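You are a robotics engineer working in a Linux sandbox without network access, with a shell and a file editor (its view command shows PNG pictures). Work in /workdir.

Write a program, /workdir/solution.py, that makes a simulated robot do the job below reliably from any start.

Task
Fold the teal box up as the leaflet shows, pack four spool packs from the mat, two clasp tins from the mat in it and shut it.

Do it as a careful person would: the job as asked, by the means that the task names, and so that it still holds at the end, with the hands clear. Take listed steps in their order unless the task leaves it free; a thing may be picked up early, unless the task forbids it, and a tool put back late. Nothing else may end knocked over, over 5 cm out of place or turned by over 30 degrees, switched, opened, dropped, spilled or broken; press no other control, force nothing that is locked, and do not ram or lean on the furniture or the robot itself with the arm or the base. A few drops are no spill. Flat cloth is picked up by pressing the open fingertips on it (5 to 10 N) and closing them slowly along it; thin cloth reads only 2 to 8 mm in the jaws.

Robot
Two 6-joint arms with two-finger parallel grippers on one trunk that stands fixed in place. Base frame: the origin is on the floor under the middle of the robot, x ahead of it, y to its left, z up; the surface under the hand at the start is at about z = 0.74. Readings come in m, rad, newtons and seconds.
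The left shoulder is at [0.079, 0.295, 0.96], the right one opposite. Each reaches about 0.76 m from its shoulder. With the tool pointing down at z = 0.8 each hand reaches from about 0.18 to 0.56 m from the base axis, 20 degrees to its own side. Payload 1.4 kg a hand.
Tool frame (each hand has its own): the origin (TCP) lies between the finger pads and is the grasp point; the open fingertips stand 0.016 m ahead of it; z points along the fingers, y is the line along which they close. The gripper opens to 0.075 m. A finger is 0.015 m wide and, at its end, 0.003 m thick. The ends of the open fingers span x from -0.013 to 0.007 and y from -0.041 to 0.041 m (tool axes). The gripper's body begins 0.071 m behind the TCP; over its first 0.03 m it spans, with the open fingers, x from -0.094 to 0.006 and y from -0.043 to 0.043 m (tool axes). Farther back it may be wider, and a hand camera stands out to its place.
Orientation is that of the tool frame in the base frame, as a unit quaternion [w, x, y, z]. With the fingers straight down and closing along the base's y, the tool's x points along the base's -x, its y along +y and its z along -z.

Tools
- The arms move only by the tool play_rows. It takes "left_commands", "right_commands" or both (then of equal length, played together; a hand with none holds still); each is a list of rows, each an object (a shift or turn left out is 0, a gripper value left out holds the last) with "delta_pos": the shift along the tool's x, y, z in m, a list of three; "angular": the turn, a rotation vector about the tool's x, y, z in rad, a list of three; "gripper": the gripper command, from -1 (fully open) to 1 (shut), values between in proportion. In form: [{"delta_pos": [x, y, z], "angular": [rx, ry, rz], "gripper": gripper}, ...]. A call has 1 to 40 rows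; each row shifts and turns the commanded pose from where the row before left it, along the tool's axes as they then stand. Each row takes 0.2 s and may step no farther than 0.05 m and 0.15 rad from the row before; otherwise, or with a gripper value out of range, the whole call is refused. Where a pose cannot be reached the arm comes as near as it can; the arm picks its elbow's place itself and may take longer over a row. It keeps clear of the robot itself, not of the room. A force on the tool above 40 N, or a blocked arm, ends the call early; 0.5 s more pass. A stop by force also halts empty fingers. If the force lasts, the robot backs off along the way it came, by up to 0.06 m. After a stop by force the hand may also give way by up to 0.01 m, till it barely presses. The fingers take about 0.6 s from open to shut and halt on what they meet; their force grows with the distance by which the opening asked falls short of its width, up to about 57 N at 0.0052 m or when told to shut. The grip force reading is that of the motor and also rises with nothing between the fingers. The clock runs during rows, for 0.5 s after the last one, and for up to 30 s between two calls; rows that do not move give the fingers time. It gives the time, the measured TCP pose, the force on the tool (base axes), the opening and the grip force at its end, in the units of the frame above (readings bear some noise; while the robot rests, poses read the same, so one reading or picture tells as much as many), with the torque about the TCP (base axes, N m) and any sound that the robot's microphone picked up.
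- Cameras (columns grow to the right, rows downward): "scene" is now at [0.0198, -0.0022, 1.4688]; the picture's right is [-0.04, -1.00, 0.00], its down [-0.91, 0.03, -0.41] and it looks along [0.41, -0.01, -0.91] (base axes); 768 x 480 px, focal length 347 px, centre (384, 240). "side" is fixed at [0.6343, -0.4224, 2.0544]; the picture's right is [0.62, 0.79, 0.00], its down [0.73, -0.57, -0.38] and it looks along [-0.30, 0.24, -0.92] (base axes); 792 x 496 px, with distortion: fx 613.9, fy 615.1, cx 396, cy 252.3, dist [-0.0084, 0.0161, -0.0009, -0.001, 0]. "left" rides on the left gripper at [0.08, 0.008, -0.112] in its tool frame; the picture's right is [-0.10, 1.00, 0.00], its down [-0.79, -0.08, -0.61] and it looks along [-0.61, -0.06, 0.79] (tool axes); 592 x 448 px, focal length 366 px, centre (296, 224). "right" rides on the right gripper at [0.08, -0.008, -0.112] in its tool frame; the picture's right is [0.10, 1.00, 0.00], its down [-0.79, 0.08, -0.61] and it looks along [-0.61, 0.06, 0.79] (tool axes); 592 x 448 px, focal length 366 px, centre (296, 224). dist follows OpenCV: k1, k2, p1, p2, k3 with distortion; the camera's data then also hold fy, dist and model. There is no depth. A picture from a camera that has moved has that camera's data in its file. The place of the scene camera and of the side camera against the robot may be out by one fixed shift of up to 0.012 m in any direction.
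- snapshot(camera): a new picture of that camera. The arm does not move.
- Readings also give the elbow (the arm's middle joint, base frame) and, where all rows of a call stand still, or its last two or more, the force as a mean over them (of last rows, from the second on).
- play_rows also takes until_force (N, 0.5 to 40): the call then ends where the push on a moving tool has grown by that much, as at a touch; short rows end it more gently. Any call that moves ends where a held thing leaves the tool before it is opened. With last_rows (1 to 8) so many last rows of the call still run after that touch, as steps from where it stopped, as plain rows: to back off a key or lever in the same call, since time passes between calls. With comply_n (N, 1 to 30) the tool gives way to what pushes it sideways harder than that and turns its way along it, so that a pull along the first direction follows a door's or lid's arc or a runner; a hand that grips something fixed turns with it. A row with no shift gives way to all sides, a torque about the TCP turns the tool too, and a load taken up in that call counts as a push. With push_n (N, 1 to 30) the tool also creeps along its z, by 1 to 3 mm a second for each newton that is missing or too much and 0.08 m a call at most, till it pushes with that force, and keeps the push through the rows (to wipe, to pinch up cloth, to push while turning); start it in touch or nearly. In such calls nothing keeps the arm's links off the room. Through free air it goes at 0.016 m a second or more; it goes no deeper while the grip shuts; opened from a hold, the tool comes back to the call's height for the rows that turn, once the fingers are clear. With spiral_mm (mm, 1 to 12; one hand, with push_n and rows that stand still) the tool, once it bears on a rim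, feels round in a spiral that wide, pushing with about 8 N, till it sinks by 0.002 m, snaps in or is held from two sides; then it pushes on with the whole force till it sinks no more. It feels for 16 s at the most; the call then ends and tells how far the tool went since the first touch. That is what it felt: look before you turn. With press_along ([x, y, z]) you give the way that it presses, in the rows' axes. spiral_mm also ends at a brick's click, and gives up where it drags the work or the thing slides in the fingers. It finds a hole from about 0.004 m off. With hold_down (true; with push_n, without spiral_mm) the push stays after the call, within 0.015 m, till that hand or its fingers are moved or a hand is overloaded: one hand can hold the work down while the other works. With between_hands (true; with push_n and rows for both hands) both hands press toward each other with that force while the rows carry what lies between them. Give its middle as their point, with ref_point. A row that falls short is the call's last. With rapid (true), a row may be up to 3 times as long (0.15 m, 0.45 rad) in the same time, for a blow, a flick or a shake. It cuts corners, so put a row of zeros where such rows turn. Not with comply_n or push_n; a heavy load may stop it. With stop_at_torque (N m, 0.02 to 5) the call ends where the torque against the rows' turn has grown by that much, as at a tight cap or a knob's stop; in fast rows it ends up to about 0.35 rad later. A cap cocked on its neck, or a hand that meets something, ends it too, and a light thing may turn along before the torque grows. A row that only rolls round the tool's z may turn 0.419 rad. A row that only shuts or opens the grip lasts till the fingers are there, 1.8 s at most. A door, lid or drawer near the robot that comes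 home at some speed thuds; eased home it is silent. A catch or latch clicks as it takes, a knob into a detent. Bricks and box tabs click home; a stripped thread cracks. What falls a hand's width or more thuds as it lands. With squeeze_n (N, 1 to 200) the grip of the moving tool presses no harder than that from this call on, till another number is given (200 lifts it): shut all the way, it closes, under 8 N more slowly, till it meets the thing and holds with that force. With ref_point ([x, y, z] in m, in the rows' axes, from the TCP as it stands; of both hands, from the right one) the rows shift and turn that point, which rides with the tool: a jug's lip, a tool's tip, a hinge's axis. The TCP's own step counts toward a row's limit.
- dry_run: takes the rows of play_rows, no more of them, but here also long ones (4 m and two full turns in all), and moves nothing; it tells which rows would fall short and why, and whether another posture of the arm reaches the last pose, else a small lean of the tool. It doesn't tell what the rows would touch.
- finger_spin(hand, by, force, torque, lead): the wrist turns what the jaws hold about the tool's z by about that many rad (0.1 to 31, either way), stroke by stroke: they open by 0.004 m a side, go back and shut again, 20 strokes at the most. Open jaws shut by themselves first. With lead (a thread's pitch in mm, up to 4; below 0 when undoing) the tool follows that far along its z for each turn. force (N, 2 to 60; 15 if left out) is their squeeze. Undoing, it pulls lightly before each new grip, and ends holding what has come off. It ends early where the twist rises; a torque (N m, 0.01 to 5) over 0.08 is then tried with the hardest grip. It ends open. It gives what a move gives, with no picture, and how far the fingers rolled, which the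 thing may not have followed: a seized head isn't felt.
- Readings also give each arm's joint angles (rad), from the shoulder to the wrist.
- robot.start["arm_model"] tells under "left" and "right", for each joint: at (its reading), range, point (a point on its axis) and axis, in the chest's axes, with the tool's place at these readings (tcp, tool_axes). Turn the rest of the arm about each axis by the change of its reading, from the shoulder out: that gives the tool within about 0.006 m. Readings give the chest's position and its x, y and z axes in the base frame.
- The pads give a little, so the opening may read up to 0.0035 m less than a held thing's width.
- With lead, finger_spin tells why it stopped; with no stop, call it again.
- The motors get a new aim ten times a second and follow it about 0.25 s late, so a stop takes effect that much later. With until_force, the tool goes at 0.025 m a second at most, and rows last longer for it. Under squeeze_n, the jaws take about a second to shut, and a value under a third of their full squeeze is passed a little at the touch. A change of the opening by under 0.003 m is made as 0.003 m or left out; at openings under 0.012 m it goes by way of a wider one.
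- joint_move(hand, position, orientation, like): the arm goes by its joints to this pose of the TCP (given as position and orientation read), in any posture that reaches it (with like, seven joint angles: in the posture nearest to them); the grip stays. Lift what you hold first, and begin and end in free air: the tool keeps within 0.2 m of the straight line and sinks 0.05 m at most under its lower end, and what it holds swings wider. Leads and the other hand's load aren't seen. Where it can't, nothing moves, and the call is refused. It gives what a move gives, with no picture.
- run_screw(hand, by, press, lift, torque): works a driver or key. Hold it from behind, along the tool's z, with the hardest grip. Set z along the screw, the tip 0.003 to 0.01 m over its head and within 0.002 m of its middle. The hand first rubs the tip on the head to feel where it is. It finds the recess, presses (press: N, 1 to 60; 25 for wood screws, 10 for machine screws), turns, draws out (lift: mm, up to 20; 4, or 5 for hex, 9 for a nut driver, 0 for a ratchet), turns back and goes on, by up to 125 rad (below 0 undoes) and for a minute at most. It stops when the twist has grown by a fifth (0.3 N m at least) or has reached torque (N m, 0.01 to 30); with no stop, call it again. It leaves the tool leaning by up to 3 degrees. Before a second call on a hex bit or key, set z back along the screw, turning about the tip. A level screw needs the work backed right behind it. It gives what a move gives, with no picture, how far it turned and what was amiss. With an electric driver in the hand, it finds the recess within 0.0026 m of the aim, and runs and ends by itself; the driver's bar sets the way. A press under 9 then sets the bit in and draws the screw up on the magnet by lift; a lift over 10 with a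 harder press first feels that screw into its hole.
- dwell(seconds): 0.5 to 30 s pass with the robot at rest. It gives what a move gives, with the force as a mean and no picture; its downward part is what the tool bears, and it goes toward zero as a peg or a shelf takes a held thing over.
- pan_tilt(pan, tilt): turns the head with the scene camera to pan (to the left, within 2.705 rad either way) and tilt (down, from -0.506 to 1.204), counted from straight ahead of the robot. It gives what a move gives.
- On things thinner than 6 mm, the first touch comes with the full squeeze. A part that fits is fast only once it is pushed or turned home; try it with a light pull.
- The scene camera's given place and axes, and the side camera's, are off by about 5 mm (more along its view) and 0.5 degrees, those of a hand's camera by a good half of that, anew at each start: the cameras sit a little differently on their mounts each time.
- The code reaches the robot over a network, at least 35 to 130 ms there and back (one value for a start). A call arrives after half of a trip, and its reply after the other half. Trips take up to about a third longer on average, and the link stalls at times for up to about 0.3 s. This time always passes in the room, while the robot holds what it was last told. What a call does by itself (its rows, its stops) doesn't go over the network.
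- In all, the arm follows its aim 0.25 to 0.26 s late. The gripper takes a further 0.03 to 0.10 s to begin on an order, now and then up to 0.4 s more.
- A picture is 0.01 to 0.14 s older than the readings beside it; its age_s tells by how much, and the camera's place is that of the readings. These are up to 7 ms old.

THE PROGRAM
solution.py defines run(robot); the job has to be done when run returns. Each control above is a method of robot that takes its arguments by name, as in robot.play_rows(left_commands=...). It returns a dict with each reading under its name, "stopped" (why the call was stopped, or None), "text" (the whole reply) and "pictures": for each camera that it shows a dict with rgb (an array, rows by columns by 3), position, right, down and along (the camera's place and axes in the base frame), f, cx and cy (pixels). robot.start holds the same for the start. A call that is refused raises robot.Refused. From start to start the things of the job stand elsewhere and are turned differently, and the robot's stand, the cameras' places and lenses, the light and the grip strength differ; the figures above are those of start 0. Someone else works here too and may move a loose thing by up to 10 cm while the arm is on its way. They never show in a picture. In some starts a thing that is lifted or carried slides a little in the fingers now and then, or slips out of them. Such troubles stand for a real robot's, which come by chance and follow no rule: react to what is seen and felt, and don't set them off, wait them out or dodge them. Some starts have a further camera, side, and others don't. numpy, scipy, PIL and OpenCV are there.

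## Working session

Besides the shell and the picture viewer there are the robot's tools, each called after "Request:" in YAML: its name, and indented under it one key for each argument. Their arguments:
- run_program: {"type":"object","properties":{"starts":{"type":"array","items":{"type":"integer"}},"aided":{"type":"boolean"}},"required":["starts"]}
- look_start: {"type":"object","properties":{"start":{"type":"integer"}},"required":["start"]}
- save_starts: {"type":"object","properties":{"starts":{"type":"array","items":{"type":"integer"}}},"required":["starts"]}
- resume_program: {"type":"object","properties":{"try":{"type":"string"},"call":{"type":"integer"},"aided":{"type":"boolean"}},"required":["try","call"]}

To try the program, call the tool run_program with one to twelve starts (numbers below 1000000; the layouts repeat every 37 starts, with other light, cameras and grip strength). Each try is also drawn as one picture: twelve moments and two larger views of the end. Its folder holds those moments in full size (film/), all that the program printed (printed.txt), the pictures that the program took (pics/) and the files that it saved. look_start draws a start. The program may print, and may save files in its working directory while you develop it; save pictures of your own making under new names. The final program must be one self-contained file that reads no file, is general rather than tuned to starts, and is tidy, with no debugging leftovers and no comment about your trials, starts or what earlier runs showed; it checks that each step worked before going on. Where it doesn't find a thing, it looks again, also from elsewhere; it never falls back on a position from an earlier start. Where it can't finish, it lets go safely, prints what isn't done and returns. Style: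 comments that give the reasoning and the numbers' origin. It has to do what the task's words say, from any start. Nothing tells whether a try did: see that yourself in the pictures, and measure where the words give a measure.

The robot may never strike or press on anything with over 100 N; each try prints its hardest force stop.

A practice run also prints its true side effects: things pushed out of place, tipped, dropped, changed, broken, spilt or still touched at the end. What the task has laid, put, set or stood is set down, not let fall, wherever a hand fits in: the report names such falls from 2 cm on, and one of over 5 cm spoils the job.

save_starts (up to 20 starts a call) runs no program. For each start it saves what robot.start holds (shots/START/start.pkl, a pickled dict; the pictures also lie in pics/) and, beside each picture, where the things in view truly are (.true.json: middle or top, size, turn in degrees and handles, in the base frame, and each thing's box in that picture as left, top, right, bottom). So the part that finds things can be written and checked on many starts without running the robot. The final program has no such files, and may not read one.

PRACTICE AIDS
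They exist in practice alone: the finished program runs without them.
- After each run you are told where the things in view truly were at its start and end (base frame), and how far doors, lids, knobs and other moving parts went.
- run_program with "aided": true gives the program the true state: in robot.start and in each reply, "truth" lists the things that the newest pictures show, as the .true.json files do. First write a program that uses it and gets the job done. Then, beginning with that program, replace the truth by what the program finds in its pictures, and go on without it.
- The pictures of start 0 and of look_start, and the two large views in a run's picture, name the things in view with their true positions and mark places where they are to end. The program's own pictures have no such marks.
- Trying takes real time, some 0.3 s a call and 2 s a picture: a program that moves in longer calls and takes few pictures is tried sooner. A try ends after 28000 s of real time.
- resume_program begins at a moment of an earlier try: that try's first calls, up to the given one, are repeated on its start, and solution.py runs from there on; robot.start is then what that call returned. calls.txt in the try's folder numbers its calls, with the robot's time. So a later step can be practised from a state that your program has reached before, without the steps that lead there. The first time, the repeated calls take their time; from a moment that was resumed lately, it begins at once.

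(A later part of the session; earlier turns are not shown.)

Request:
run_program:
  starts: [0,13,9,41,63,66,44,40,57,68,43,59]
  aided: true

```text
start 0: the program ran to its end; ended at 2846 s after 1072 calls; force stops 7, the hardest at 45 N; side effects: order mat was pushed out of place; picture: runs/106_start0/film.png
truly, at the start (base frame, m): teal box middle [0.339, -0.163, 0.741], turned 158.0 degrees; spool pack middle [0.359, 0.207, 0.759], turned -101.0 degrees; teal box inside top [0.338, -0.165, 0.743], turned 158.0 degrees; spool pack middle [0.272, 0.22, 0.759], turned -95.0 degrees; spool pack middle [0.257, 0.127, 0.759], turned -104.0 degrees; spool pack middle [0.344, 0.114, 0.759], turned -93.0 degrees; clasp tin middle [0.431, 0.1, 0.756], turned -99.0 degrees; clasp tin middle [0.446, 0.193, 0.756], turned -99.0 degrees; teal box front wall middle [0.382, -0.059, 0.741], turned to -0.0 degrees (shut 90.0, open 0.0); teal box right side middle [0.225, -0.116, 0.741], turned to 0.0 degrees (shut 90.0, open 0.0); teal box right front ear middle [0.268, -0.013, 0.741], turned to -0.0 degrees (shut 90.0, open 0.0); teal box wall top middle [0.393, -0.031, 0.741], turned to -0.0 degrees (shut 90.0, open 0.0); teal box inner wall middle [0.404, -0.004, 0.741], turned to -0.0 degrees (shut 90.0, open 0.0); mat middle [0.352, 0.16, 0.742], turned -99.0 degrees; teal box back wall middle [0.296, -0.268, 0.741], turned to -0.0 degrees (shut 90.0, open 0.0); teal box right back ear middle [0.182, -0.221, 0.741], turned to 0.0 degrees (shut 90.0, open 0.0)
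truly, at the end (base frame, m): teal box middle [0.382, 0.023, 0.741], turned 164.0 degrees; spool pack middle [0.329, -0.015, 0.757], turned -13.0 degrees; teal box inside top [0.381, 0.022, 0.743], turned 164.0 degrees; spool pack middle [0.412, -0.037, 0.757], turned -17.0 degrees; spool pack middle [0.331, 0.031, 0.757], turned 167.0 degrees; spool pack middle [0.419, 0.007, 0.757], turned -17.0 degrees; clasp tin middle [0.433, 0.056, 0.754], turned -63.0 degrees; clasp tin middle [0.349, 0.072, 0.754], turned -168.0 degrees; mat middle [0.358, 0.216, 0.742], turned -100.0 degrees
truly, parts that move: teal box front wall turns from 90 (shut) to 0 (open) degrees: -0 at the start, -2.9 to 90.6 on the way, 89.5 at the end; teal box right side turns from 90 (shut) to 0 (open) degrees: 0 at the start, 0 to 147.5 on the way, 90 at the end; teal box right front ear turns from 90 (shut) to 0 (open) degrees: -0 at the start, -27 to 154.6 on the way, 89.6 at the end; teal box wall top turns from 90 (shut) to 0 (open) degrees: -0 at the start, -0.3 to 97.1 on the way, 80.7 at the end; teal box inner wall turns from 90 (shut) to 0 (open) degrees: -0 at the start, -9.6 to 109.6 on the way, 98.5 at the end; teal box back wall turns from 90 (shut) to 0 (open) degrees: -0 at the start, -1.4 to 90.6 on the way, 54.1 at the end; teal box right back ear turns from 90 (shut) to 0 (open) degrees: 0 at the start, -27.3 to 154.1 on the way, 97.5 at the end; teal box lid flap turns from 90 (shut) to 0 (open) degrees: 0 at the start, -45.3 to 111.5 on the way, 18.4 at the end
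278 wall top: left hand out of reach, approached as far as the arm can: row 5 (row 5: the arm would meet the other
304 wall top: left hand out of reach, approached as far as the arm can: row 7 (row 7: the arm would meet the other
340 wall top: left hand out of reach, approached as far as the arm can: row 1 (row 1: the arm would meet the other
555 inner wall: left hand out of reach, approached as far as the arm can: row 2 (row 2: the arm would meet the oth
596 inner wall: stopped in row 2 (left hand): the force on the tool passed its limit at 40 N (the readings are fro
622 tabs: stopped in row 2 (right hand): the force on the tool passed its limit at 40 N (the readings are from aft
634 near wing: stopped in row 3 (right hand): the force on the tool passed its limit at 40 N (the readings are fro
657 near wing: stopped in row 2 (right hand): the force on the tool passed its limit at 40 N (the readings are fro
841 spool pack: stopped in row 12 (right hand): the held thing left the tool; the commanded pose is now the measur
1048 carry: stopped in row 37 (right hand): the force on the tool passed its limit at 45 N (the readings are from a
1056 carry: stopped in row 36 (right hand): the force on the tool passed its limit at 44 N (the readings are from a
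1062 carry: stopped in row 35 (right hand): the force on the tool passed its limit at 41 N (the readings are from a
1068 carry: stopped in row 39 (right hand): the arm was blocked (hand on something outside); the commanded pose is 
1072 Not done: the lid is not shut.
fW8 fW23 fW88 nW17 c nW30 nW83 nW88 c nbe93 nfe86 c ffe89 c fbe93 c wt16 wt19 c wt33 c FW56 FW56 FW56 c FW56 c FW56 FW56 c iw1 iw97 t ng1 ng4 ng4 ng10 ng23 c ng87 c fg18 c fg38 fg91 fl17 fg94 fl65 c BW32 ir ir ir il il ir ir il lid78 c lid67 lid11 c c c c | [374 28 -16] fW=92 nW=89 ffe=119 nfe=132 fbe=99 nbe=146 FW=89 wt=83 iw=97 BW=46 lid=46 fl=3 fg=75 ng=80 3216s

start 13: the program ran to its end; ended at 2111 s after 801 calls; force stops 1, the hardest at 40 N; side effects: none; picture: runs/106_start13/film.png
truly, at the start (base frame, m): teal box middle [0.489, -0.252, 0.741], turned 159.0 degrees; spool pack middle [0.607, 0.055, 0.759], turned 82.0 degrees; teal box inside top [0.489, -0.254, 0.743], turned 159.0 degrees; spool pack middle [0.54, 0.165, 0.759], turned 84.0 degrees; spool pack middle [0.626, 0.147, 0.759], turned 73.0 degrees; spool pack middle [0.52, 0.072, 0.759], turned 76.0 degrees; clasp tin middle [0.434, 0.09, 0.756], turned 78.0 degrees; clasp tin middle [0.453, 0.182, 0.756], turned 78.0 degrees; mat middle [0.53, 0.118, 0.742], turned 78.0 degrees; teal box right front ear middle [0.415, -0.103, 0.741], turned to -0.0 degrees (shut 90.0, open 0.0); teal box right side middle [0.375, -0.208, 0.741], turned to 0.0 degrees (shut 90.0, open 0.0); teal box right back ear middle [0.334, -0.313, 0.741], turned to 0.0 degrees (shut 90.0, open 0.0); teal box front wall middle [0.53, -0.146, 0.741], turned to -0.0 degrees (shut 90.0, open 0.0); teal box inner wall middle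 [0.552, -0.091, 0.741], turned to -0.0 degrees (shut 90.0, open 0.0); teal box wall top middle [0.541, -0.119, 0.741], turned to -0.0 degrees (shut 90.0, open 0.0); teal box back wall middle [0.448, -0.358, 0.741], turned to -0.0 degrees (shut 90.0, open 0.0)
truly, at the end (base frame, m): teal box middle [0.457, -0.271, 0.741], turned -167.0 degrees; spool pack middle [0.431, -0.332, 0.757], turned -166.0 degrees; teal box inside top [0.458, -0.273, 0.743], turned -167.0 degrees; spool pack middle [0.507, -0.308, 0.757], turned -167.0 degrees; spool pack middle [0.421, -0.288, 0.757], turned 14.0 degrees; spool pack middle [0.5, -0.263, 0.757], turned 13.0 degrees; clasp tin middle [0.487, -0.216, 0.754], turned 147.0 degrees; clasp tin middle [0.406, -0.23, 0.754], turned 5.0 degrees; teal box right lid wing middle [0.383, -0.361, 0.857], turned to 89.1 degrees (shut 90.0, open 0.0); teal box lid flap middle [0.469, -0.322, 0.956], turned to 12.2 degrees (shut 90.0, open 0.0); teal box lid middle [0.478, -0.36, 0.86], turned to 57.1 degrees (shut 90.0, open 0.0); teal box right back ear middle [0.411, -0.367, 0.767], turned to 90.1 degrees (shut 90.0, open 0.0); teal box right side middle [0.364, -0.293, 0.768], turned to 91.1 degrees (shut 90.0, open 0.0); teal box back wall middle [0.481, -0.371, 0.763], turned to 52.6 degrees (shut 90.0, open 0.0); teal box left lid wing middle [0.563, -0.319, 0.857], turned to 89.6 degrees (shut 90.0, open 0.0); teal box right front ear middle [0.374, -0.205, 0.767], turned to 89.6 degrees (shut 90.0, open 0.0)
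truly, parts that move: teal box right front ear turns from 90 (shut) to 0 (open) degrees: -0 at the start, -27.8 to 155 on the way, 89.6 at the end; teal box right side turns from 90 (shut) to 0 (open) degrees: 0 at the start, 0 to 148.1 on the way, 91.1 at the end; teal box right back ear turns from 90 (shut) to 0 (open) degrees: 0 at the start, -27.8 to 153.7 on the way, 90.1 at the end; teal box front wall turns from 90 (shut) to 0 (open) degrees: -0 at the start, -0.2 to 90.5 on the way, 89.5 at the end; teal box inner wall turns from 90 (shut) to 0 (open) degrees: -0 at the start, -0 to 109.4 on the way, 97.2 at the end; teal box wall top turns from 90 (shut) to 0 (open) degrees: -0 at the start, -0.3 to 97.7 on the way, 81.9 at the end; teal box back wall turns from 90 (shut) to 0 (open) degrees: -0 at the start, -1.5 to 90.2 on the way, 52.6 at the end; teal box right lid wing turns from 90 (shut) to 0 (open) degrees: 0 at the start, 0 to 152 on the way, 89.1 at the end
429 near wing: stopped in row 2 (right hand): the force on the tool passed its limit at 40 N (the readings are fro
688 spool pack: the spool pack is not squarely in the jaws
788 carry: the box seems to have been moved
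801 Not done: the box is not to be seen.
nW18 nW64 c nW88 c fW3 fW4 fW5 c fW10 fW26 fW87 c nbe90 nfe91 c ffe90 c fbe91 c wt35 c FW38 c iw97 c ng8 ng8 c ng21 c fg7 fg24 fg88 c c ng84 ng88 c fl8 fg92 fl21 fg93 fl66 c BW30 il ir il ir il il il ir il lid62 | [513 -432 -28] fW=110 nW=63 ffe=89 nfe=80 fbe=107 nbe=94 FW=100 wt=83 iw=97 BW=103 lid=62 fl=102 fg=91 ng=90 2311s

start 9: the program ran to its end; ended at 1545 s after 595 calls; force stops 2, the hardest at 40 N; side effects: order box front is still touched; order box inner is still touched; picture: runs/106_start9/film.png
truly, at the start (base frame, m): teal box middle [0.397, -0.143, 0.741], turned -173.0 degrees; spool pack middle [0.456, 0.171, 0.759], turned -85.0 degrees; teal box inside top [0.397, -0.145, 0.743], turned -173.0 degrees; spool pack middle [0.368, 0.173, 0.759], turned -96.0 degrees; spool pack middle [0.371, 0.267, 0.759], turned -87.0 degrees; spool pack middle [0.459, 0.265, 0.759], turned -93.0 degrees; clasp tin middle [0.544, 0.169, 0.756], turned -91.0 degrees; clasp tin middle [0.547, 0.263, 0.756], turned -91.0 degrees; teal box right front ear middle [0.262, -0.046, 0.741], turned to -0.0 degrees (shut 90.0, open 0.0); teal box wall top middle [0.38, -0.001, 0.741], turned to -0.0 degrees (shut 90.0, open 0.0); teal box front wall middle [0.384, -0.03, 0.741], turned to -0.0 degrees (shut 90.0, open 0.0); teal box inner wall middle [0.377, 0.028, 0.741], turned to -0.0 degrees (shut 90.0, open 0.0); teal box right side middle [0.275, -0.157, 0.741], turned to 0.0 degrees (shut 90.0, open 0.0); mat middle [0.457, 0.218, 0.742], turned -91.0 degrees; teal box right back ear middle [0.288, -0.269, 0.741], turned to 0.0 degrees (shut 90.0, open 0.0); teal box left front ear middle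 [0.506, -0.017, 0.741], turned to -0.0 degrees (shut 90.0, open 0.0)
truly, at the end (base frame, m): teal box middle [0.318, 0.429, 0.976], turned -134.0 degrees; spool pack middle [0.456, 0.171, 0.759], turned -85.0 degrees; spool pack middle [0.368, 0.173, 0.759], turned -96.0 degrees; spool pack middle [0.371, 0.267, 0.759], turned -87.0 degrees; spool pack middle [0.459, 0.265, 0.759], turned -93.0 degrees; clasp tin middle [0.544, 0.169, 0.756], turned -91.0 degrees; clasp tin middle [0.547, 0.263, 0.756], turned -91.0 degrees; teal box inner wall middle [0.285, 0.486, 1.02], turned to 88.4 degrees (shut 90.0, open 0.0); teal box front wall middle [0.265, 0.499, 1.009], turned to 84.2 degrees (shut 90.0, open 0.0); teal box wall top middle [0.274, 0.505, 1.036], turned to 47.1 degrees (shut 90.0, open 0.0); teal box right front ear middle [0.225, 0.45, 1.033], turned to 89.2 degrees (shut 90.0, open 0.0); teal box left front ear middle [0.313, 0.54, 0.984], turned to 89.2 degrees (shut 90.0, open 0.0); teal box right side middle [0.263, 0.37, 1.036], turned to 89.1 degrees (shut 90.0, open 0.0); teal box left side middle [0.39, 0.499, 0.966], turned to 89.1 degrees (shut 90.0, open 0.0); teal box right back ear middle [0.34, 0.329, 1.017], turned to 87.9 degrees (shut 90.0, open 0.0); teal box left back ear middle [0.428, 0.418, 0.969], turned to 87.7 degrees (shut 90.0, open 0.0)
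truly, parts that move: teal box right front ear turns from 90 (shut) to 0 (open) degrees: -0 at the start, -29.7 to 154.8 on the way, 89.2 at the end; teal box wall top turns from 90 (shut) to 0 (open) degrees: -0 at the start, -0.3 to 76.1 on the way, 47.1 at the end; teal box front wall turns from 90 (shut) to 0 (open) degrees: -0 at the start, -1.8 to 90.5 on the way, 84.2 at the end; teal box inner wall turns from 90 (shut) to 0 (open) degrees: -0 at the start, -0 to 111.6 on the way, 88.4 at the end; teal box right side turns from 90 (shut) to 0 (open) degrees: 0 at the start, 0 to 148.8 on the way, 89.1 at the end; teal box right back ear turns from 90 (shut) to 0 (open) degrees: 0 at the start, -30.1 to 154.3 on the way, 87.9 at the end; teal box left front ear turns from 90 (shut) to 0 (open) degrees: -0 at the start, -33.3 to 153.8 on the way, 89.2 at the end; teal box right lid wing turns from 90 (shut) to 0 (open) degrees: 0 at the start, 0 to 0.2 on the way, 0.2 at the end
80 near wall: stopped in row 4 (right hand): the force on the tool passed its limit at 40 N (the readings are fro
294 wall top: left hand out of reach, approached as far as the arm can: row 8 (row 8: the arm would meet the other
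323 wall top: left hand out of reach, approached as far as the arm can: row 10 (row 10: the arm would meet the oth
583 inner wall: stopped in row 3 (left hand): the force on the tool passed its limit at 40 N (the readings are fro
solution.py:809: RuntimeWarning: Mean of empty slice.
  distance = np.linalg.norm(view.place - (xs.mean(), ys.mean(), TABLE))
  ret = ret.dtype.type(ret / rcount)
atch(view, kind, xs, ys, yaws, MAT)
  File "solution.py", line 810, in match
    image = cv2.GaussianBlur(kind.feature(view.rgb), (0, 0), 0.001 * view.f / distance)
cv2.error: OpenCV(4.12.0) /io/opencv/modules/imgproc/src/smooth.dispatch.cpp:293: error: (-215:Assertion failed) ksize.width > 0 && ksize.width % 2 == 1 && ksize.height > 0 && ksize.height % 2 == 1 in function 'createGaussianKernels'


nW-0 d nW2 d nW18 nW66 c nW88 fW6 fW22 fW87 c nbe93 nfe89 ffe90 c fbe91 wt16 wt18 c FW53 FW52 FW52 FW52 c FW52 iw31 iw36 | [497 586 32] fW=81 nW=41 ffe=78 nfe=-3 fbe=110 nbe=98 FW=-8 wt=41 iw=3 BW=2 lid=-5 fl=8 fg=118 ng=55 1855s

start 41: the program ran to its end; ended at 3134 s after 1196 calls; force stops 1, the hardest at 40 N; side effects: order mat was pushed out of place; picture: runs/106_start41/film.png
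truly, at the start (base frame, m): teal box middle [0.399, -0.215, 0.741], turned -170.0 degrees; spool pack middle [0.41, 0.11, 0.759], turned -88.0 degrees; teal box inside top [0.399, -0.216, 0.743], turned -170.0 degrees; spool pack middle [0.328, 0.21, 0.759], turned -90.0 degrees; spool pack middle [0.416, 0.204, 0.759], turned -96.0 degrees; spool pack middle [0.322, 0.116, 0.759], turned -99.0 degrees; clasp tin middle [0.497, 0.105, 0.756], turned -94.0 degrees; clasp tin middle [0.503, 0.198, 0.756], turned -94.0 degrees; teal box front wall middle [0.378, -0.103, 0.741], turned to -0.0 degrees (shut 90.0, open 0.0); teal box wall top middle [0.373, -0.074, 0.741], turned to -0.0 degrees (shut 90.0, open 0.0); teal box right front ear middle [0.257, -0.126, 0.741], turned to -0.0 degrees (shut 90.0, open 0.0); teal box inner wall middle [0.368, -0.045, 0.741], turned to -0.0 degrees (shut 90.0, open 0.0); mat middle [0.413, 0.157, 0.742], turned -94.0 degrees; teal box right side middle [0.277, -0.237, 0.741], turned to 0.0 degrees (shut 90.0, open 0.0); teal box left front ear middle [0.5, -0.082, 0.741], turned to -0.0 degrees (shut 90.0, open 0.0); teal box left side middle [0.52, -0.193, 0.741], turned to 0.0 degrees (shut 90.0, open 0.0)
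truly, at the end (base frame, m): teal box middle [0.435, 0.1, 0.741], turned 166.0 degrees; spool pack middle [0.384, 0.065, 0.757], turned 167.0 degrees; teal box inside top [0.435, 0.098, 0.743], turned 166.0 degrees; spool pack middle [0.456, 0.031, 0.757], turned -12.0 degrees; spool pack middle [0.38, 0.112, 0.757], turned -13.0 degrees; spool pack middle [0.475, 0.073, 0.757], turned 167.0 degrees; clasp tin middle [0.483, 0.115, 0.754], turned -123.0 degrees; clasp tin middle [0.403, 0.151, 0.754], turned -64.0 degrees; mat middle [0.415, 0.287, 0.742], turned -104.0 degrees; teal box wall top middle [0.456, 0.181, 0.795], turned to 80.7 degrees (shut 90.0, open 0.0); teal box front wall middle [0.456, 0.184, 0.768], turned to 89.5 degrees (shut 90.0, open 0.0); teal box inner wall middle [0.455, 0.177, 0.77], turned to 98.5 degrees (shut 90.0, open 0.0); teal box lid flap middle [0.382, -0.113, 0.907], turned to -70.2 degrees (shut 90.0, open 0.0); teal box right side middle [0.341, 0.123, 0.768], turned to 89.4 degrees (shut 90.0, open 0.0)
truly, parts that move: teal box front wall turns from 90 (shut) to 0 (open) degrees: -0 at the start, -1.8 to 90.6 on the way, 89.5 at the end; teal box wall top turns from 90 (shut) to 0 (open) degrees: -0 at the start, -0.3 to 98.2 on the way, 80.7 at the end; teal box right front ear turns from 90 (shut) to 0 (open) degrees: -0 at the start, -30.4 to 154.8 on the way, 89.6 at the end; teal box inner wall turns from 90 (shut) to 0 (open) degrees: -0 at the start, -0 to 109.3 on the way, 98.5 at the end; teal box right side turns from 90 (shut) to 0 (open) degrees: 0 at the start, 0 to 149 on the way, 89.4 at the end; teal box left front ear turns from 90 (shut) to 0 (open) degrees: -0 at the start, -33.6 to 149.7 on the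 way, 89.8 at the end; teal box left side turns from 90 (shut) to 0 (open) degrees: 0 at the start, 0 to 149.8 on the way, 88.7 at the end; teal box right lid wing turns from 90 (shut) to 0 (open) degrees: 0 at the start, 0 to 150.9 on the way, 89.8 at the end
300 wall top: left hand out of reach, approached as far as the arm can: row 10 (row 10: the arm would meet the oth
504 inner wall: left hand out of reach, approached as far as the arm can: row 1 (row 1: the arm would meet the oth
554 inner wall: stopped in row 2 (left hand): the force on the tool passed its limit at 40 N (the readings are fro
748 spool pack: left hand out of reach, approached as far as the arm can: row 7 (row 7: the arm would meet the rob
772 spool pack: left hand out of reach, approached as far as the arm can: row 7 (row 7: the arm would meet the rob
794 spool pack: left hand out of reach, approached as far as the arm can: row 7 (row 7: the arm would meet the rob
859 clasp tin: the clasp tin seems to have been moved
975 carry: the box seems to have been moved
1053 lid: the box seems to have been moved
1096 carry: the box seems to have been moved
1183 carry: the box seems to have been moved
1196 Not done: the box is not to be seen.
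nW2 fW5 fW5 d fW18 fW88 c nW2 nW20 c nW88 c nbe91 fbe91 nfe89 c ffe88 c wt29 c FW53 FW52 FW53 c c c FW52 c FW53 iw-8 c iw97 t ng8 ng25 c fg21 fg91 ng82 ng85 fl13 fg94 fl23 fl62 BW28 ir il il il il ir ir il il il ir c lid48 lid43 c lid45 lid41 lid36 lid56 c c lid36 lid37 | [473 -75 25] fW=78 nW=85 ffe=78 nfe=79 fbe=85 nbe=82 FW=102 wt=83 iw=97 BW=4 lid=37 fl=95 fg=78 ng=62 3880s

start 63: the program ran to its end; ended at 1583 s after 605 calls; force stops 2, the hardest at 40 N; side effects: none; picture: runs/106_start63/film.png
truly, at the start (base frame, m): teal box middle [0.488, -0.292, 0.741], turned -167.0 degrees; spool pack middle [0.475, 0.092, 0.759], turned -78.0 degrees; teal box inside top [0.489, -0.294, 0.743], turned -167.0 degrees; spool pack middle [0.562, 0.105, 0.759], turned -84.0 degrees; spool pack middle [0.488, -0.001, 0.759], turned -87.0 degrees; spool pack middle [0.575, 0.012, 0.759], turned -76.0 degrees; clasp tin middle [0.649, 0.118, 0.756], turned -82.0 degrees; clasp tin middle [0.662, 0.025, 0.756], turned -82.0 degrees; teal box right front ear middle [0.343, -0.211, 0.741], turned to -0.0 degrees (shut 90.0, open 0.0); teal box right side middle [0.368, -0.32, 0.741], turned to 0.0 degrees (shut 90.0, open 0.0); teal box front wall middle [0.463, -0.182, 0.741], turned to -0.0 degrees (shut 90.0, open 0.0); teal box wall top middle [0.456, -0.153, 0.741], turned to -0.0 degrees (shut 90.0, open 0.0); teal box inner wall middle [0.449, -0.124, 0.741], turned to -0.0 degrees (shut 90.0, open 0.0); teal box right back ear middle [0.394, -0.43, 0.741], turned to 0.0 degrees (shut 90.0, open 0.0); teal box back wall middle [0.514, -0.403, 0.741], turned to -0.0 degrees (shut 90.0, open 0.0); teal box left front ear middle [0.583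, -0.155, 0.741], turned to -0.0 degrees (shut 90.0, open 0.0)
truly, at the end (base frame, m): teal box middle [0.406, -0.227, 0.742], turned -180.0 degrees; spool pack middle [0.475, 0.092, 0.759], turned -78.0 degrees; teal box inside top [0.406, -0.228, 0.743], turned -180.0 degrees; spool pack middle [0.562, 0.105, 0.759], turned -84.0 degrees; spool pack middle [0.488, -0.001, 0.759], turned -87.0 degrees; spool pack middle [0.575, 0.012, 0.759], turned -76.0 degrees; clasp tin middle [0.649, 0.118, 0.756], turned -82.0 degrees; clasp tin middle [0.662, 0.025, 0.756], turned -82.0 degrees; teal box right lid wing middle [0.314, -0.452, 0.762], turned to 86.7 degrees (shut 90.0, open 0.0); teal box lid flap middle [0.408, -0.551, 0.742], turned to 0.9 degrees (shut 90.0, open 0.0); teal box lid middle [0.407, -0.448, 0.741], turned to 0.1 degrees (shut 90.0, open 0.0); teal box right back ear middle [0.339, -0.311, 0.768], turned to 89.3 degrees (shut 90.0, open 0.0); teal box back wall middle [0.407, -0.34, 0.742], turned to -0.1 degrees (shut 90.0, open 0.0); teal box left lid wing middle [0.5, -0.451, 0.762], turned to 87.9 degrees (shut 90.0, open 0.0); teal box right side middle [0.309, -0.227, 0.768], turned to 90.0 degrees (shut 90.0, open 0.0); teal box left back ear middle [0.474, -0.31, 0.768], turned to 89.3 degrees (shut 90.0, open 0.0)
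truly, parts that move: teal box right front ear turns from 90 (shut) to 0 (open) degrees: -0 at the start, -27.8 to 154.5 on the way, 89.6 at the end; teal box right side turns from 90 (shut) to 0 (open) degrees: 0 at the start, 0 to 147.9 on the way, 90 at the end; teal box front wall turns from 90 (shut) to 0 (open) degrees: -0 at the start, -1.7 to 90.5 on the way, 89.5 at the end; teal box wall top turns from 90 (shut) to 0 (open) degrees: -0 at the start, -0.2 to 97.6 on the way, 82 at the end; teal box inner wall turns from 90 (shut) to 0 (open) degrees: -0 at the start, -1.4 to 98.7 on the way, 97.2 at the end; teal box right back ear turns from 90 (shut) to 0 (open) degrees: 0 at the start, -27.8 to 154.3 on the way, 89.3 at the end; teal box back wall turns from 90 (shut) to 0 (open) degrees: -0 at the start, -0.5 to 0.4 on the way, -0.1 at the end; teal box left front ear turns from 90 (shut) to 0 (open) degrees: -0 at the start, -33.8 to 154.2 on the way, 89.6 at the end
458 near wing: stopped in row 2 (right hand): the force on the tool passed its limit at 40 N (the readings are fro
481 near wing: stopped in row 2 (right hand): the force on the tool passed its limit at 40 N (the readings are fro
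605 Not done: the wings and the flap are not folded.
d nW10 nW25 nW67 c c c c nW83 c fW5 fW23 fW88 c nbe94 nfe87 c ffe89 c fbe93 c wt36 c FW4 FW48 FW48 c iw97 ng1 ng5 ng5 c ng22 c ng91 c fg7 fg21 fg91 c c c c | [398 -240 0] fW=92 nW=88 ffe=87 nfe=87 fbe=91 nbe=93 FW=89 wt=83 iw=97 fg=91 ng=84 1773s

start 66: the program ran to its end; ended at 642 s after 244 calls; force stops 0; side effects: none; picture: runs/106_start66/film.png
truly, at the start (base frame, m): teal box middle [0.528, -0.12, 0.741], turned 168.0 degrees; spool pack middle [0.486, 0.271, 0.759], turned -101.0 degrees; teal box inside top [0.528, -0.121, 0.743], turned 168.0 degrees; spool pack middle [0.547, 0.158, 0.759], turned -99.0 degrees; spool pack middle [0.462, 0.18, 0.759], turned -110.0 degrees; spool pack middle [0.571, 0.248, 0.759], turned -107.0 degrees; clasp tin middle [0.656, 0.226, 0.756], turned -105.0 degrees; clasp tin middle [0.632, 0.135, 0.756], turned -105.0 degrees; teal box right side middle [0.408, -0.095, 0.741], turned to -0.0 degrees (shut 90.0, open 0.0); teal box right front ear middle [0.43, 0.015, 0.741], turned to -0.0 degrees (shut 90.0, open 0.0); teal box right back ear middle [0.385, -0.205, 0.741], turned to 0.0 degrees (shut 90.0, open 0.0); mat middle [0.559, 0.203, 0.742], turned -105.0 degrees; teal box right lid wing middle [0.373, -0.317, 0.741], turned to 0.0 degrees (shut 90.0, open 0.0); teal box front wall middle [0.551, -0.009, 0.741], turned to -0.0 degrees (shut 90.0, open 0.0); teal box back wall middle [0.505, -0.231, 0.741], turned to -0.0 degrees (shut 90.0, open 0.0); teal box wall top middle [0.557, 0.021, 0.741], turned to -0.0 degrees (shut 90.0, open 0.0)
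truly, at the end (base frame, m): teal box middle [0.459, -0.212, 0.741], turned 165.0 degrees; spool pack middle [0.486, 0.271, 0.759], turned -101.0 degrees; teal box inside top [0.458, -0.213, 0.743], turned 165.0 degrees; spool pack middle [0.547, 0.158, 0.759], turned -99.0 degrees; spool pack middle [0.462, 0.18, 0.759], turned -110.0 degrees; spool pack middle [0.571, 0.248, 0.759], turned -107.0 degrees; clasp tin middle [0.656, 0.226, 0.756], turned -105.0 degrees; clasp tin middle [0.632, 0.135, 0.756], turned -105.0 degrees; teal box right lid wing middle [0.293, -0.4, 0.742], turned to -0.0 degrees (shut 90.0, open 0.0); teal box lid flap middle [0.376, -0.526, 0.742], turned to 0.0 degrees (shut 90.0, open 0.0); teal box lid middle [0.402, -0.426, 0.742], turned to -0.0 degrees (shut 90.0, open 0.0); teal box right back ear middle [0.311, -0.289, 0.742], turned to 0.1 degrees (shut 90.0, open 0.0); teal box back wall middle [0.43, -0.321, 0.742], turned to 0.0 degrees (shut 90.0, open 0.0); teal box left lid wing middle [0.51, -0.458, 0.742], turned to 0.1 degrees (shut 90.0, open 0.0); teal box right side middle [0.34, -0.18, 0.742], turned to 0.1 degrees (shut 90.0, open 0.0)
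truly, parts that move: teal box right side turns from 90 (shut) to 0 (open) degrees: -0 at the start, -0 to 0.2 on the way, 0.1 at the end; teal box right front ear turns from 90 (shut) to 0 (open) degrees: -0 at the start, -0 to -0 on the way, -0 at the end; teal box right back ear turns from 90 (shut) to 0 (open) degrees: 0 at the start, 0 to 0.2 on the way, 0.1 at the end; teal box right lid wing turns from 90 (shut) to 0 (open) degrees: 0 at the start, 0 to 0 on the way, -0 at the end; teal box front wall turns from 90 (shut) to 0 (open) degrees: -0 at the start, -0 to 0.3 on the way, 0.2 at the end; teal box back wall turns from 90 (shut) to 0 (open) degrees: -0 at the start, -0 to 0.1 on the way, 0 at the end; teal box wall top turns from 90 (shut) to 0 (open) degrees: -0 at the start, -0.1 to -0 on the way, -0.1 at the end; teal box lid flap turns from 90 (shut) to 0 (open) degrees: 0 at the start, 0 to 0 on the way, 0 at the end
244 Not done: the side walls are not up.
d d fW-1 fW-0 d fW-0 fW-0 d fW1 fW1 d fW4 fW5 fW6 d fW7 | [454 -210 -15] fW=7 713s

start 44: the program ran to its end; ended at 1511 s after 618 calls; force stops 0; side effects: none; picture: runs/106_start44/film.png
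truly, at the start (base frame, m): teal box middle [0.479, -0.304, 0.741], turned 174.0 degrees; spool pack middle [0.379, 0.01, 0.759], turned -99.0 degrees; teal box inside top [0.479, -0.306, 0.743], turned 174.0 degrees; spool pack middle [0.474, 0.097, 0.759], turned -96.0 degrees; spool pack middle [0.386, 0.104, 0.759], turned -90.0 degrees; spool pack middle [0.467, 0.003, 0.759], turned -88.0 degrees; clasp tin middle [0.555, -0.003, 0.756], turned -94.0 degrees; clasp tin middle [0.562, 0.091, 0.756], turned -94.0 degrees; teal box right side middle [0.356, -0.291, 0.741], turned to 0.0 degrees (shut 90.0, open 0.0); teal box right front ear middle [0.369, -0.179, 0.741], turned to -0.0 degrees (shut 90.0, open 0.0); teal box right back ear middle [0.344, -0.403, 0.741], turned to 0.0 degrees (shut 90.0, open 0.0); teal box front wall middle [0.491, -0.192, 0.741], turned to -0.0 degrees (shut 90.0, open 0.0); teal box wall top middle [0.495, -0.162, 0.741], turned to -0.0 degrees (shut 90.0, open 0.0); teal box inner wall middle [0.498, -0.133, 0.741], turned to -0.0 degrees (shut 90.0, open 0.0); teal box back wall middle [0.466, -0.417, 0.741], turned to -0.0 degrees (shut 90.0, open 0.0); teal box right lid wing middle [0.342, -0.515, 0.741], turned to 0.0 degrees (shut 90.0, open 0.0)
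truly, at the end (base frame, m): teal box middle [0.405, -0.426, 0.741], turned 178.0 degrees; spool pack middle [0.379, 0.01, 0.759], turned -99.0 degrees; teal box inside top [0.405, -0.428, 0.743], turned 178.0 degrees; spool pack middle [0.474, 0.097, 0.759], turned -96.0 degrees; spool pack middle [0.386, 0.104, 0.759], turned -90.0 degrees; spool pack middle [0.496, -0.004, 0.759], turned -89.0 degrees; clasp tin middle [0.555, -0.003, 0.756], turned -94.0 degrees; clasp tin middle [0.562, 0.091, 0.756], turned -94.0 degrees; teal box right back ear middle [0.334, -0.507, 0.77], turned to 89.6 degrees (shut 90.0, open 0.0); teal box right side middle [0.307, -0.423, 0.768], turned to 86.1 degrees (shut 90.0, open 0.0); teal box right front ear middle [0.339, -0.341, 0.77], turned to 89.6 degrees (shut 90.0, open 0.0); teal box right lid wing middle [0.287, -0.648, 0.742], turned to 0.2 degrees (shut 90.0, open 0.0); teal box back wall middle [0.402, -0.539, 0.741], turned to -0.0 degrees (shut 90.0, open 0.0); teal box left back ear middle [0.473, -0.511, 0.771], turned to 89.4 degrees (shut 90.0, open 0.0); teal box lid middle [0.4, -0.647, 0.741], turned to -0.0 degrees (shut 90.0, open 0.0); teal box left side middle [0.504, -0.429, 0.768], turned to 84.7 degrees (shut 90.0, open 0.0)
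truly, parts that move: teal box right side turns from 90 (shut) to 0 (open) degrees: 0 at the start, 0 to 148 on the way, 86.1 at the end; teal box right front ear turns from 90 (shut) to 0 (open) degrees: -0 at the start, -27.8 to 154.6 on the way, 89.6 at the end; teal box right back ear turns from 90 (shut) to 0 (open) degrees: 0 at the start, -27.8 to 154.7 on the way, 89.6 at the end; teal box front wall turns from 90 (shut) to 0 (open) degrees: -0 at the start, -2 to 0.4 on the way, 0 at the end; teal box wall top turns from 90 (shut) to 0 (open) degrees: -0 at the start, -0.3 to 23.4 on the way, 10.6 at the end; teal box inner wall turns from 90 (shut) to 0 (open) degrees: -0 at the start, -0.2 to 12.9 on the way, 1.4 at the end; teal box back wall turns from 90 (shut) to 0 (open) degrees: -0 at the start, -1.1 to 0.5 on the way, -0 at the end; teal box right lid wing turns from 90 (shut) to 0 (open) degrees: 0 at the start, 0 to 0.2 on the way, 0.2 at the end
309 wall top: left hand out of reach, approached as far as the arm can: row 7 (row 7: the arm would meet the other
344 wall top: left hand out of reach, approached as far as the arm can: row 10 (row 10: the arm would meet the oth
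388 wall top: left hand out of reach, approached as far as the arm can: row 2 (row 2: the arm would meet the other
429 wall top: left hand out of reach, approached as far as the arm can: row 10 (row 10: the arm would meet the oth
455 wall top: left hand out of reach, approached as far as the arm can: row 9 (row 9: the arm would meet the other
490 wall top: left hand out of reach, approached as far as the arm can: row 9 (row 9: the arm would meet the other
522 wall top: left hand out of reach, approached as far as the arm can: row 8 (row 8: the arm would meet the other
618 Not done: the front wall is not locked.
nW8 nW22 nW61 c nW84 fW4 fW17 fW35 fW88 c nbe93 nfe86 c ffe89 c fbe92 c wt12 wt16 c wt12 c wt13 c wt14 wt19 c wt5 wt15 c wt16 wt16 c c c c | [413 -444 -2] fW=87 nW=84 ffe=88 nfe=86 fbe=90 nbe=93 FW=-5 wt=17 1711s

start 40: the program ran to its end; ended at 2884 s after 1101 calls; force stops 8, the hardest at 45 N; side effects: order mat was pushed out of place; picture: runs/106_start40/film.png
truly, at the start (base frame, m): teal box middle [0.349, -0.203, 0.741], turned -166.0 degrees; spool pack middle [0.368, 0.128, 0.759], turned -100.0 degrees; teal box inside top [0.349, -0.205, 0.743], turned -166.0 degrees; spool pack middle [0.464, 0.215, 0.759], turned -97.0 degrees; spool pack middle [0.376, 0.222, 0.759], turned -91.0 degrees; spool pack middle [0.456, 0.121, 0.759], turned -89.0 degrees; clasp tin middle [0.551, 0.207, 0.756], turned -95.0 degrees; clasp tin middle [0.543, 0.114, 0.756], turned -95.0 degrees; teal box front wall middle [0.321, -0.094, 0.741], turned to -0.0 degrees (shut 90.0, open 0.0); teal box wall top middle [0.313, -0.065, 0.741], turned to -0.0 degrees (shut 90.0, open 0.0); teal box inner wall middle [0.306, -0.036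, 0.741], turned to -0.0 degrees (shut 90.0, open 0.0); mat middle [0.46, 0.168, 0.742], turned -95.0 degrees; teal box right front ear middle [0.202, -0.125, 0.741], turned to -0.0 degrees (shut 90.0, open 0.0); teal box left front ear middle [0.44, -0.064, 0.741], turned to -0.0 degrees (shut 90.0, open 0.0); teal box right side middle [0.229, -0.234, 0.741], turned to 0.0 degrees (shut 90.0, open 0.0); teal box left side middle [0.468, -0.173, 0.741], turned to 0.0 degrees (shut 90.0, open 0.0)
truly, at the end (base frame, m): teal box middle [0.389, 0.003, 0.741], turned 122.0 degrees; spool pack middle [0.319, 0.025, 0.757], turned 121.0 degrees; teal box inside top [0.387, 0.002, 0.743], turned 122.0 degrees; spool pack middle [0.374, -0.058, 0.757], turned -58.0 degrees; spool pack middle [0.352, 0.058, 0.757], turned 123.0 degrees; spool pack middle [0.408, -0.026, 0.757], turned 125.0 degrees; clasp tin middle [0.445, 0.002, 0.754], turned 155.0 degrees; clasp tin middle [0.401, 0.062, 0.754], turned 152.0 degrees; teal box left lid wing middle [0.304, -0.167, 0.846], turned to 73.0 degrees (shut 90.0, open 0.0); teal box lid flap middle [0.192, -0.122, 0.92], turned to -4.6 degrees (shut 90.0, open 0.0); mat middle [0.478, 0.257, 0.742], turned -119.0 degrees; teal box lid middle [0.239, -0.092, 0.832], turned to 34.6 degrees (shut 90.0, open 0.0)
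truly, parts that move: teal box front wall turns from 90 (shut) to 0 (open) degrees: -0 at the start, -1 to 90.6 on the way, 89.6 at the end; teal box wall top turns from 90 (shut) to 0 (open) degrees: -0 at the start, -0.3 to 91.9 on the way, 79.8 at the end; teal box inner wall turns from 90 (shut) to 0 (open) degrees: -0 at the start, -10.2 to 109.4 on the way, 99.3 at the end; teal box right front ear turns from 90 (shut) to 0 (open) degrees: -0 at the start, -23.9 to 154 on the way, 89.6 at the end; teal box left front ear turns from 90 (shut) to 0 (open) degrees: -0 at the start, -33.1 to 153.6 on the way, 89.6 at the end; teal box right side turns from 90 (shut) to 0 (open) degrees: 0 at the start, 0 to 146.5 on the way, 90.4 at the end; teal box left side turns from 90 (shut) to 0 (open) degrees: 0 at the start, 0 to 149.7 on the way, 89.9 at the end; teal box right lid wing turns from 90 (shut) to 0 (open) degrees: 0 at the start, 0 to 150.6 on the way, 87.5 at the end
113 near wall: stopped in row 3 (right hand): the force on the tool passed its limit at 40 N (the readings are fro
127 near wall: stopped in row 4 (right hand): the force on the tool passed its limit at 40 N (the readings are fro
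150 near wall: stopped in row 5 (right hand): the force on the tool passed its limit at 40 N (the readings are fro
453 front wall: stopped in row 3 (left hand): the arm was blocked (hand on the other arm); the commanded pose is n
485 inner wall: stopped in row 6 (left hand): the force on the tool passed its limit at 40 N (the readings are fro
539 inner wall: stopped in row 3 (left hand): the arm was blocked (hand on something outside); the commanded pose 
580 inner wall: stopped in row 2 (left hand): the force on the tool passed its limit at 40 N (the readings are fro
608 tabs: stopped in row 2 (right hand): the force on the tool passed its limit at 40 N (the readings are from aft
844 spool pack: the spool pack seems to have been moved
882 clasp tin: the clasp tin seems to have been moved
905 clasp tin: the clasp tin seems to have been moved
978 lid: stopped in row 17 (right hand): the force on the tool passed its limit at 40 N (the readings are from aft
990 carry: stopped in row 32 (right hand): the force on the tool passed its limit at 45 N (the readings are from a
1070 carry: the box seems to have been moved
1087 carry: the box seems to have been moved
1101 Not done: the lid is not shut.
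fW9 fW24 fW87 nW1 nW1 c nW1 nW4 nW4 c nW8 nW22 nW67 c nW84 c nbe89 nfe90 c fbe90 ffe89 c wt35 FW49 FW50 c FW53 FW52 c iw-4 FW52 iw4 iw97 t t ng17 fg11 fg23 ng32 fg19 c ng85 fg91 ng87 c fl10 fl21 fg93 fl66 BW32 ir il ir il il ir il il ir ir il ir c lid84 c lid32 lid14 c c c c | [286 -79 45] fW=110 nW=84 ffe=128 nfe=121 fbe=90 nbe=175 FW=60 wt=83 iw=97 BW=78 lid=34 fl=7 fg=28 ng=56 3263s

start 57: the program ran to its end; ended at 3356 s after 1285 calls; force stops 1, the hardest at 40 N; side effects: none; picture: runs/106_start57/film.png
truly, at the start (base frame, m): teal box middle [0.482, -0.147, 0.741], turned -163.0 degrees; spool pack middle [0.596, 0.273, 0.759], turned 95.0 degrees; teal box inside top [0.482, -0.148, 0.743], turned -163.0 degrees; spool pack middle [0.526, 0.165, 0.759], turned 98.0 degrees; spool pack middle [0.613, 0.181, 0.759], turned 104.0 degrees; spool pack middle [0.509, 0.257, 0.759], turned 106.0 degrees; clasp tin middle [0.44, 0.149, 0.756], turned 100.0 degrees; clasp tin middle [0.423, 0.241, 0.756], turned 100.0 degrees; teal box right front ear middle [0.331, -0.076, 0.741], turned to -0.0 degrees (shut 90.0, open 0.0); teal box right side middle [0.364, -0.183, 0.741], turned to 0.0 degrees (shut 90.0, open 0.0); teal box wall top middle [0.439, -0.01, 0.741], turned to -0.0 degrees (shut 90.0, open 0.0); teal box inner wall middle [0.43, 0.018, 0.741], turned to -0.0 degrees (shut 90.0, open 0.0); teal box front wall middle [0.448, -0.039, 0.741], turned to -0.0 degrees (shut 90.0, open 0.0); mat middle [0.518, 0.211, 0.742], turned 100.0 degrees; teal box right back ear middle [0.397, -0.291, 0.741], turned to 0.0 degrees (shut 90.0, open 0.0); teal box left front ear middle [0.566, -0.003, 0.741], turned to -0.0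 degrees (shut 90.0, open 0.0)
truly, at the end (base frame, m): teal box middle [0.472, -0.026, 0.741], turned -168.0 degrees; spool pack middle [0.445, -0.093, 0.757], turned -169.0 degrees; teal box inside top [0.473, -0.028, 0.743], turned -168.0 degrees; spool pack middle [0.526, -0.075, 0.757], turned -167.0 degrees; spool pack middle [0.426, -0.051, 0.757], turned -169.0 degrees; spool pack middle [0.513, -0.032, 0.757], turned -167.0 degrees; clasp tin middle [0.509, 0.012, 0.754], turned 132.0 degrees; clasp tin middle [0.427, -0.006, 0.754], turned -18.0 degrees; teal box right lid wing middle [0.412, -0.186, 0.864], turned to 87.7 degrees (shut 90.0, open 0.0); teal box lid flap middle [0.516, -0.228, 0.944], turned to -4.6 degrees (shut 90.0, open 0.0)
truly, parts that move: teal box right front ear turns from 90 (shut) to 0 (open) degrees: -0 at the start, -26.7 to 155.2 on the way, 89.6 at the end; teal box right side turns from 90 (shut) to 0 (open) degrees: 0 at the start, 0 to 147.4 on the way, 89.5 at the end; teal box wall top turns from 90 (shut) to 0 (open) degrees: -0 at the start, -0.3 to 97.5 on the way, 82.7 at the end; teal box inner wall turns from 90 (shut) to 0 (open) degrees: -0 at the start, -0 to 107.5 on the way, 96.5 at the end; teal box front wall turns from 90 (shut) to 0 (open) degrees: -0 at the start, -0.4 to 90.6 on the way, 89.5 at the end; teal box right back ear turns from 90 (shut) to 0 (open) degrees: 0 at the start, -27 to 153.7 on the way, 89.7 at the end; teal box left front ear turns from 90 (shut) to 0 (open) degrees: -0 at the start, -33.6 to 154 on the way, 89.8 at the end; teal box right lid wing turns from 90 (shut) to 0 (open) degrees: 0 at the start, 0 to 149.8 on the way, 87.7 at the end
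376 front wall: stopped in row 3 (left hand): the arm was blocked (hand on the other arm); the commanded pose is n
488 inner wall: stopped in row 2 (left hand): the force on the tool passed its limit at 40 N (the readings are fro
1285 Not done: time cap.
d nW7 nW19 nW66 c fW8 fW24 fW88 nW81 nW88 c nbe91 nfe91 c fbe92 c ffe90 wt25 c FW53 FW53 FW53 FW53 c iw9 iw97 t c ng8 ng21 c fg9 fg23 fg90 c c ng90 c c ng82 ng84 c fl4 fg93 fl13 fl22 fl65 BW33 il ir il ir il ir il ir ir il ir c lid51 lid43 lid43 lid46 lid42 c lid46 c lid50 c lid50 lid51 c lid47 | [468 -25 17] fW=90 nW=86 ffe=93 nfe=168 fbe=86 nbe=92 FW=96 wt=83 iw=97 BW=15 lid=47 fl=15 fg=59 ng=60 4246s

start 68: the program ran to its end; ended at 3203 s after 1254 calls; force stops 6, the hardest at 46 N; side effects: order mat on the floor; order mat was pushed out of place; order box right dust is still touched; picture: runs/106_start68/film.png
truly, at the start (base frame, m): teal box middle [0.335, -0.193, 0.741], turned 154.0 degrees; spool pack middle [0.366, 0.198, 0.759], turned -99.0 degrees; teal box inside top [0.334, -0.195, 0.743], turned 154.0 degrees; spool pack middle [0.355, 0.105, 0.759], turned -91.0 degrees; spool pack middle [0.279, 0.209, 0.759], turned -93.0 degrees; spool pack middle [0.268, 0.116, 0.759], turned -102.0 degrees; clasp tin middle [0.454, 0.188, 0.756], turned -97.0 degrees; clasp tin middle [0.442, 0.095, 0.756], turned -97.0 degrees; teal box right front ear middle [0.272, -0.038, 0.741], turned to -0.0 degrees (shut 90.0, open 0.0); teal box right side middle [0.224, -0.14, 0.741], turned to 0.0 degrees (shut 90.0, open 0.0); teal box front wall middle [0.384, -0.091, 0.741], turned to -0.0 degrees (shut 90.0, open 0.0); teal box wall top middle [0.397, -0.064, 0.741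], turned to -0.0 degrees (shut 90.0, open 0.0); teal box inner wall middle [0.409, -0.037, 0.741], turned to -0.0 degrees (shut 90.0, open 0.0); mat middle [0.361, 0.152, 0.742], turned -97.0 degrees; teal box right back ear middle [0.175, -0.242, 0.741], turned to 0.0 degrees (shut 90.0, open 0.0); teal box left front ear middle [0.494, -0.145, 0.741], turned to -0.0 degrees (shut 90.0, open 0.0)
truly, at the end (base frame, m): teal box middle [0.271, 0.176, 0.741], turned 170.0 degrees; spool pack middle [0.227, 0.144, 0.757], turned -5.0 degrees; teal box inside top [0.271, 0.175, 0.743], turned 170.0 degrees; spool pack middle [0.31, 0.131, 0.757], turned -9.0 degrees; spool pack middle [0.211, 0.19, 0.757], turned 175.0 degrees; spool pack middle [0.314, 0.175, 0.757], turned -8.0 degrees; clasp tin middle [0.32, 0.219, 0.754], turned -59.0 degrees; clasp tin middle [0.235, 0.234, 0.754], turned -176.0 degrees; teal box wall top middle [0.285, 0.259, 0.795], turned to 80.7 degrees (shut 90.0, open 0.0); teal box right front ear middle [0.219, 0.27, 0.769], turned to 89.6 degrees (shut 90.0, open 0.0); teal box front wall middle [0.286, 0.262, 0.768], turned to 89.5 degrees (shut 90.0, open 0.0); teal box inner wall middle [0.285, 0.255, 0.77], turned to 98.4 degrees (shut 90.0, open 0.0); teal box lid flap middle [0.264, 0.138, 0.954], turned to 5.6 degrees (shut 90.0, open 0.0); teal box left front ear middle [0.352, 0.247, 0.769], turned to 89.6 degrees (shut 90.0, open 0.0); teal box right side middle [0.175, 0.193, 0.768], turned to 88.9 degrees (shut 90.0, open 0.0); teal box right lid wing middle [0.168, 0.131, 0.855], turned to 84.7 degrees (shut 90.0, open 0.0)
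truly, parts that move: teal box right front ear turns from 90 (shut) to 0 (open) degrees: -0 at the start, -18 to 154.3 on the way, 89.6 at the end; teal box right side turns from 90 (shut) to 0 (open) degrees: 0 at the start, 0 to 144.2 on the way, 88.9 at the end; teal box front wall turns from 90 (shut) to 0 (open) degrees: -0 at the start, -2.7 to 90.6 on the way, 89.5 at the end; teal box wall top turns from 90 (shut) to 0 (open) degrees: -0 at the start, -0.3 to 97.5 on the way, 80.7 at the end; teal box inner wall turns from 90 (shut) to 0 (open) degrees: -0 at the start, -0 to 109.8 on the way, 98.4 at the end; teal box right back ear turns from 90 (shut) to 0 (open) degrees: 0 at the start, -18.2 to 154.4 on the way, 90.5 at the end; teal box left front ear turns from 90 (shut) to 0 (open) degrees: -0 at the start, -33.9 to 153.4 on the way, 89.6 at the end; teal box lid flap turns from 90 (shut) to 0 (open) degrees: 0 at the start, -47.6 to 110.7 on the way, 5.6 at the end
 stopped in row 2 (right hand): the force on the tool passed its limit at 40 N (the readings are from aft
546 tabs: stopped in row 2 (right hand): the force on the tool passed its limit at 40 N (the readings are from aft
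558 near wing: stopped in row 3 (right hand): the force on the tool passed its limit at 40 N (the readings are fro
761 spool pack: right hand out of reach, approached as far as the arm can: row 5 (row 5: the arm would meet the ro
777 spool pack: right hand out of reach, approached as far as the arm can: row 5 (row 5: the arm would meet the ro
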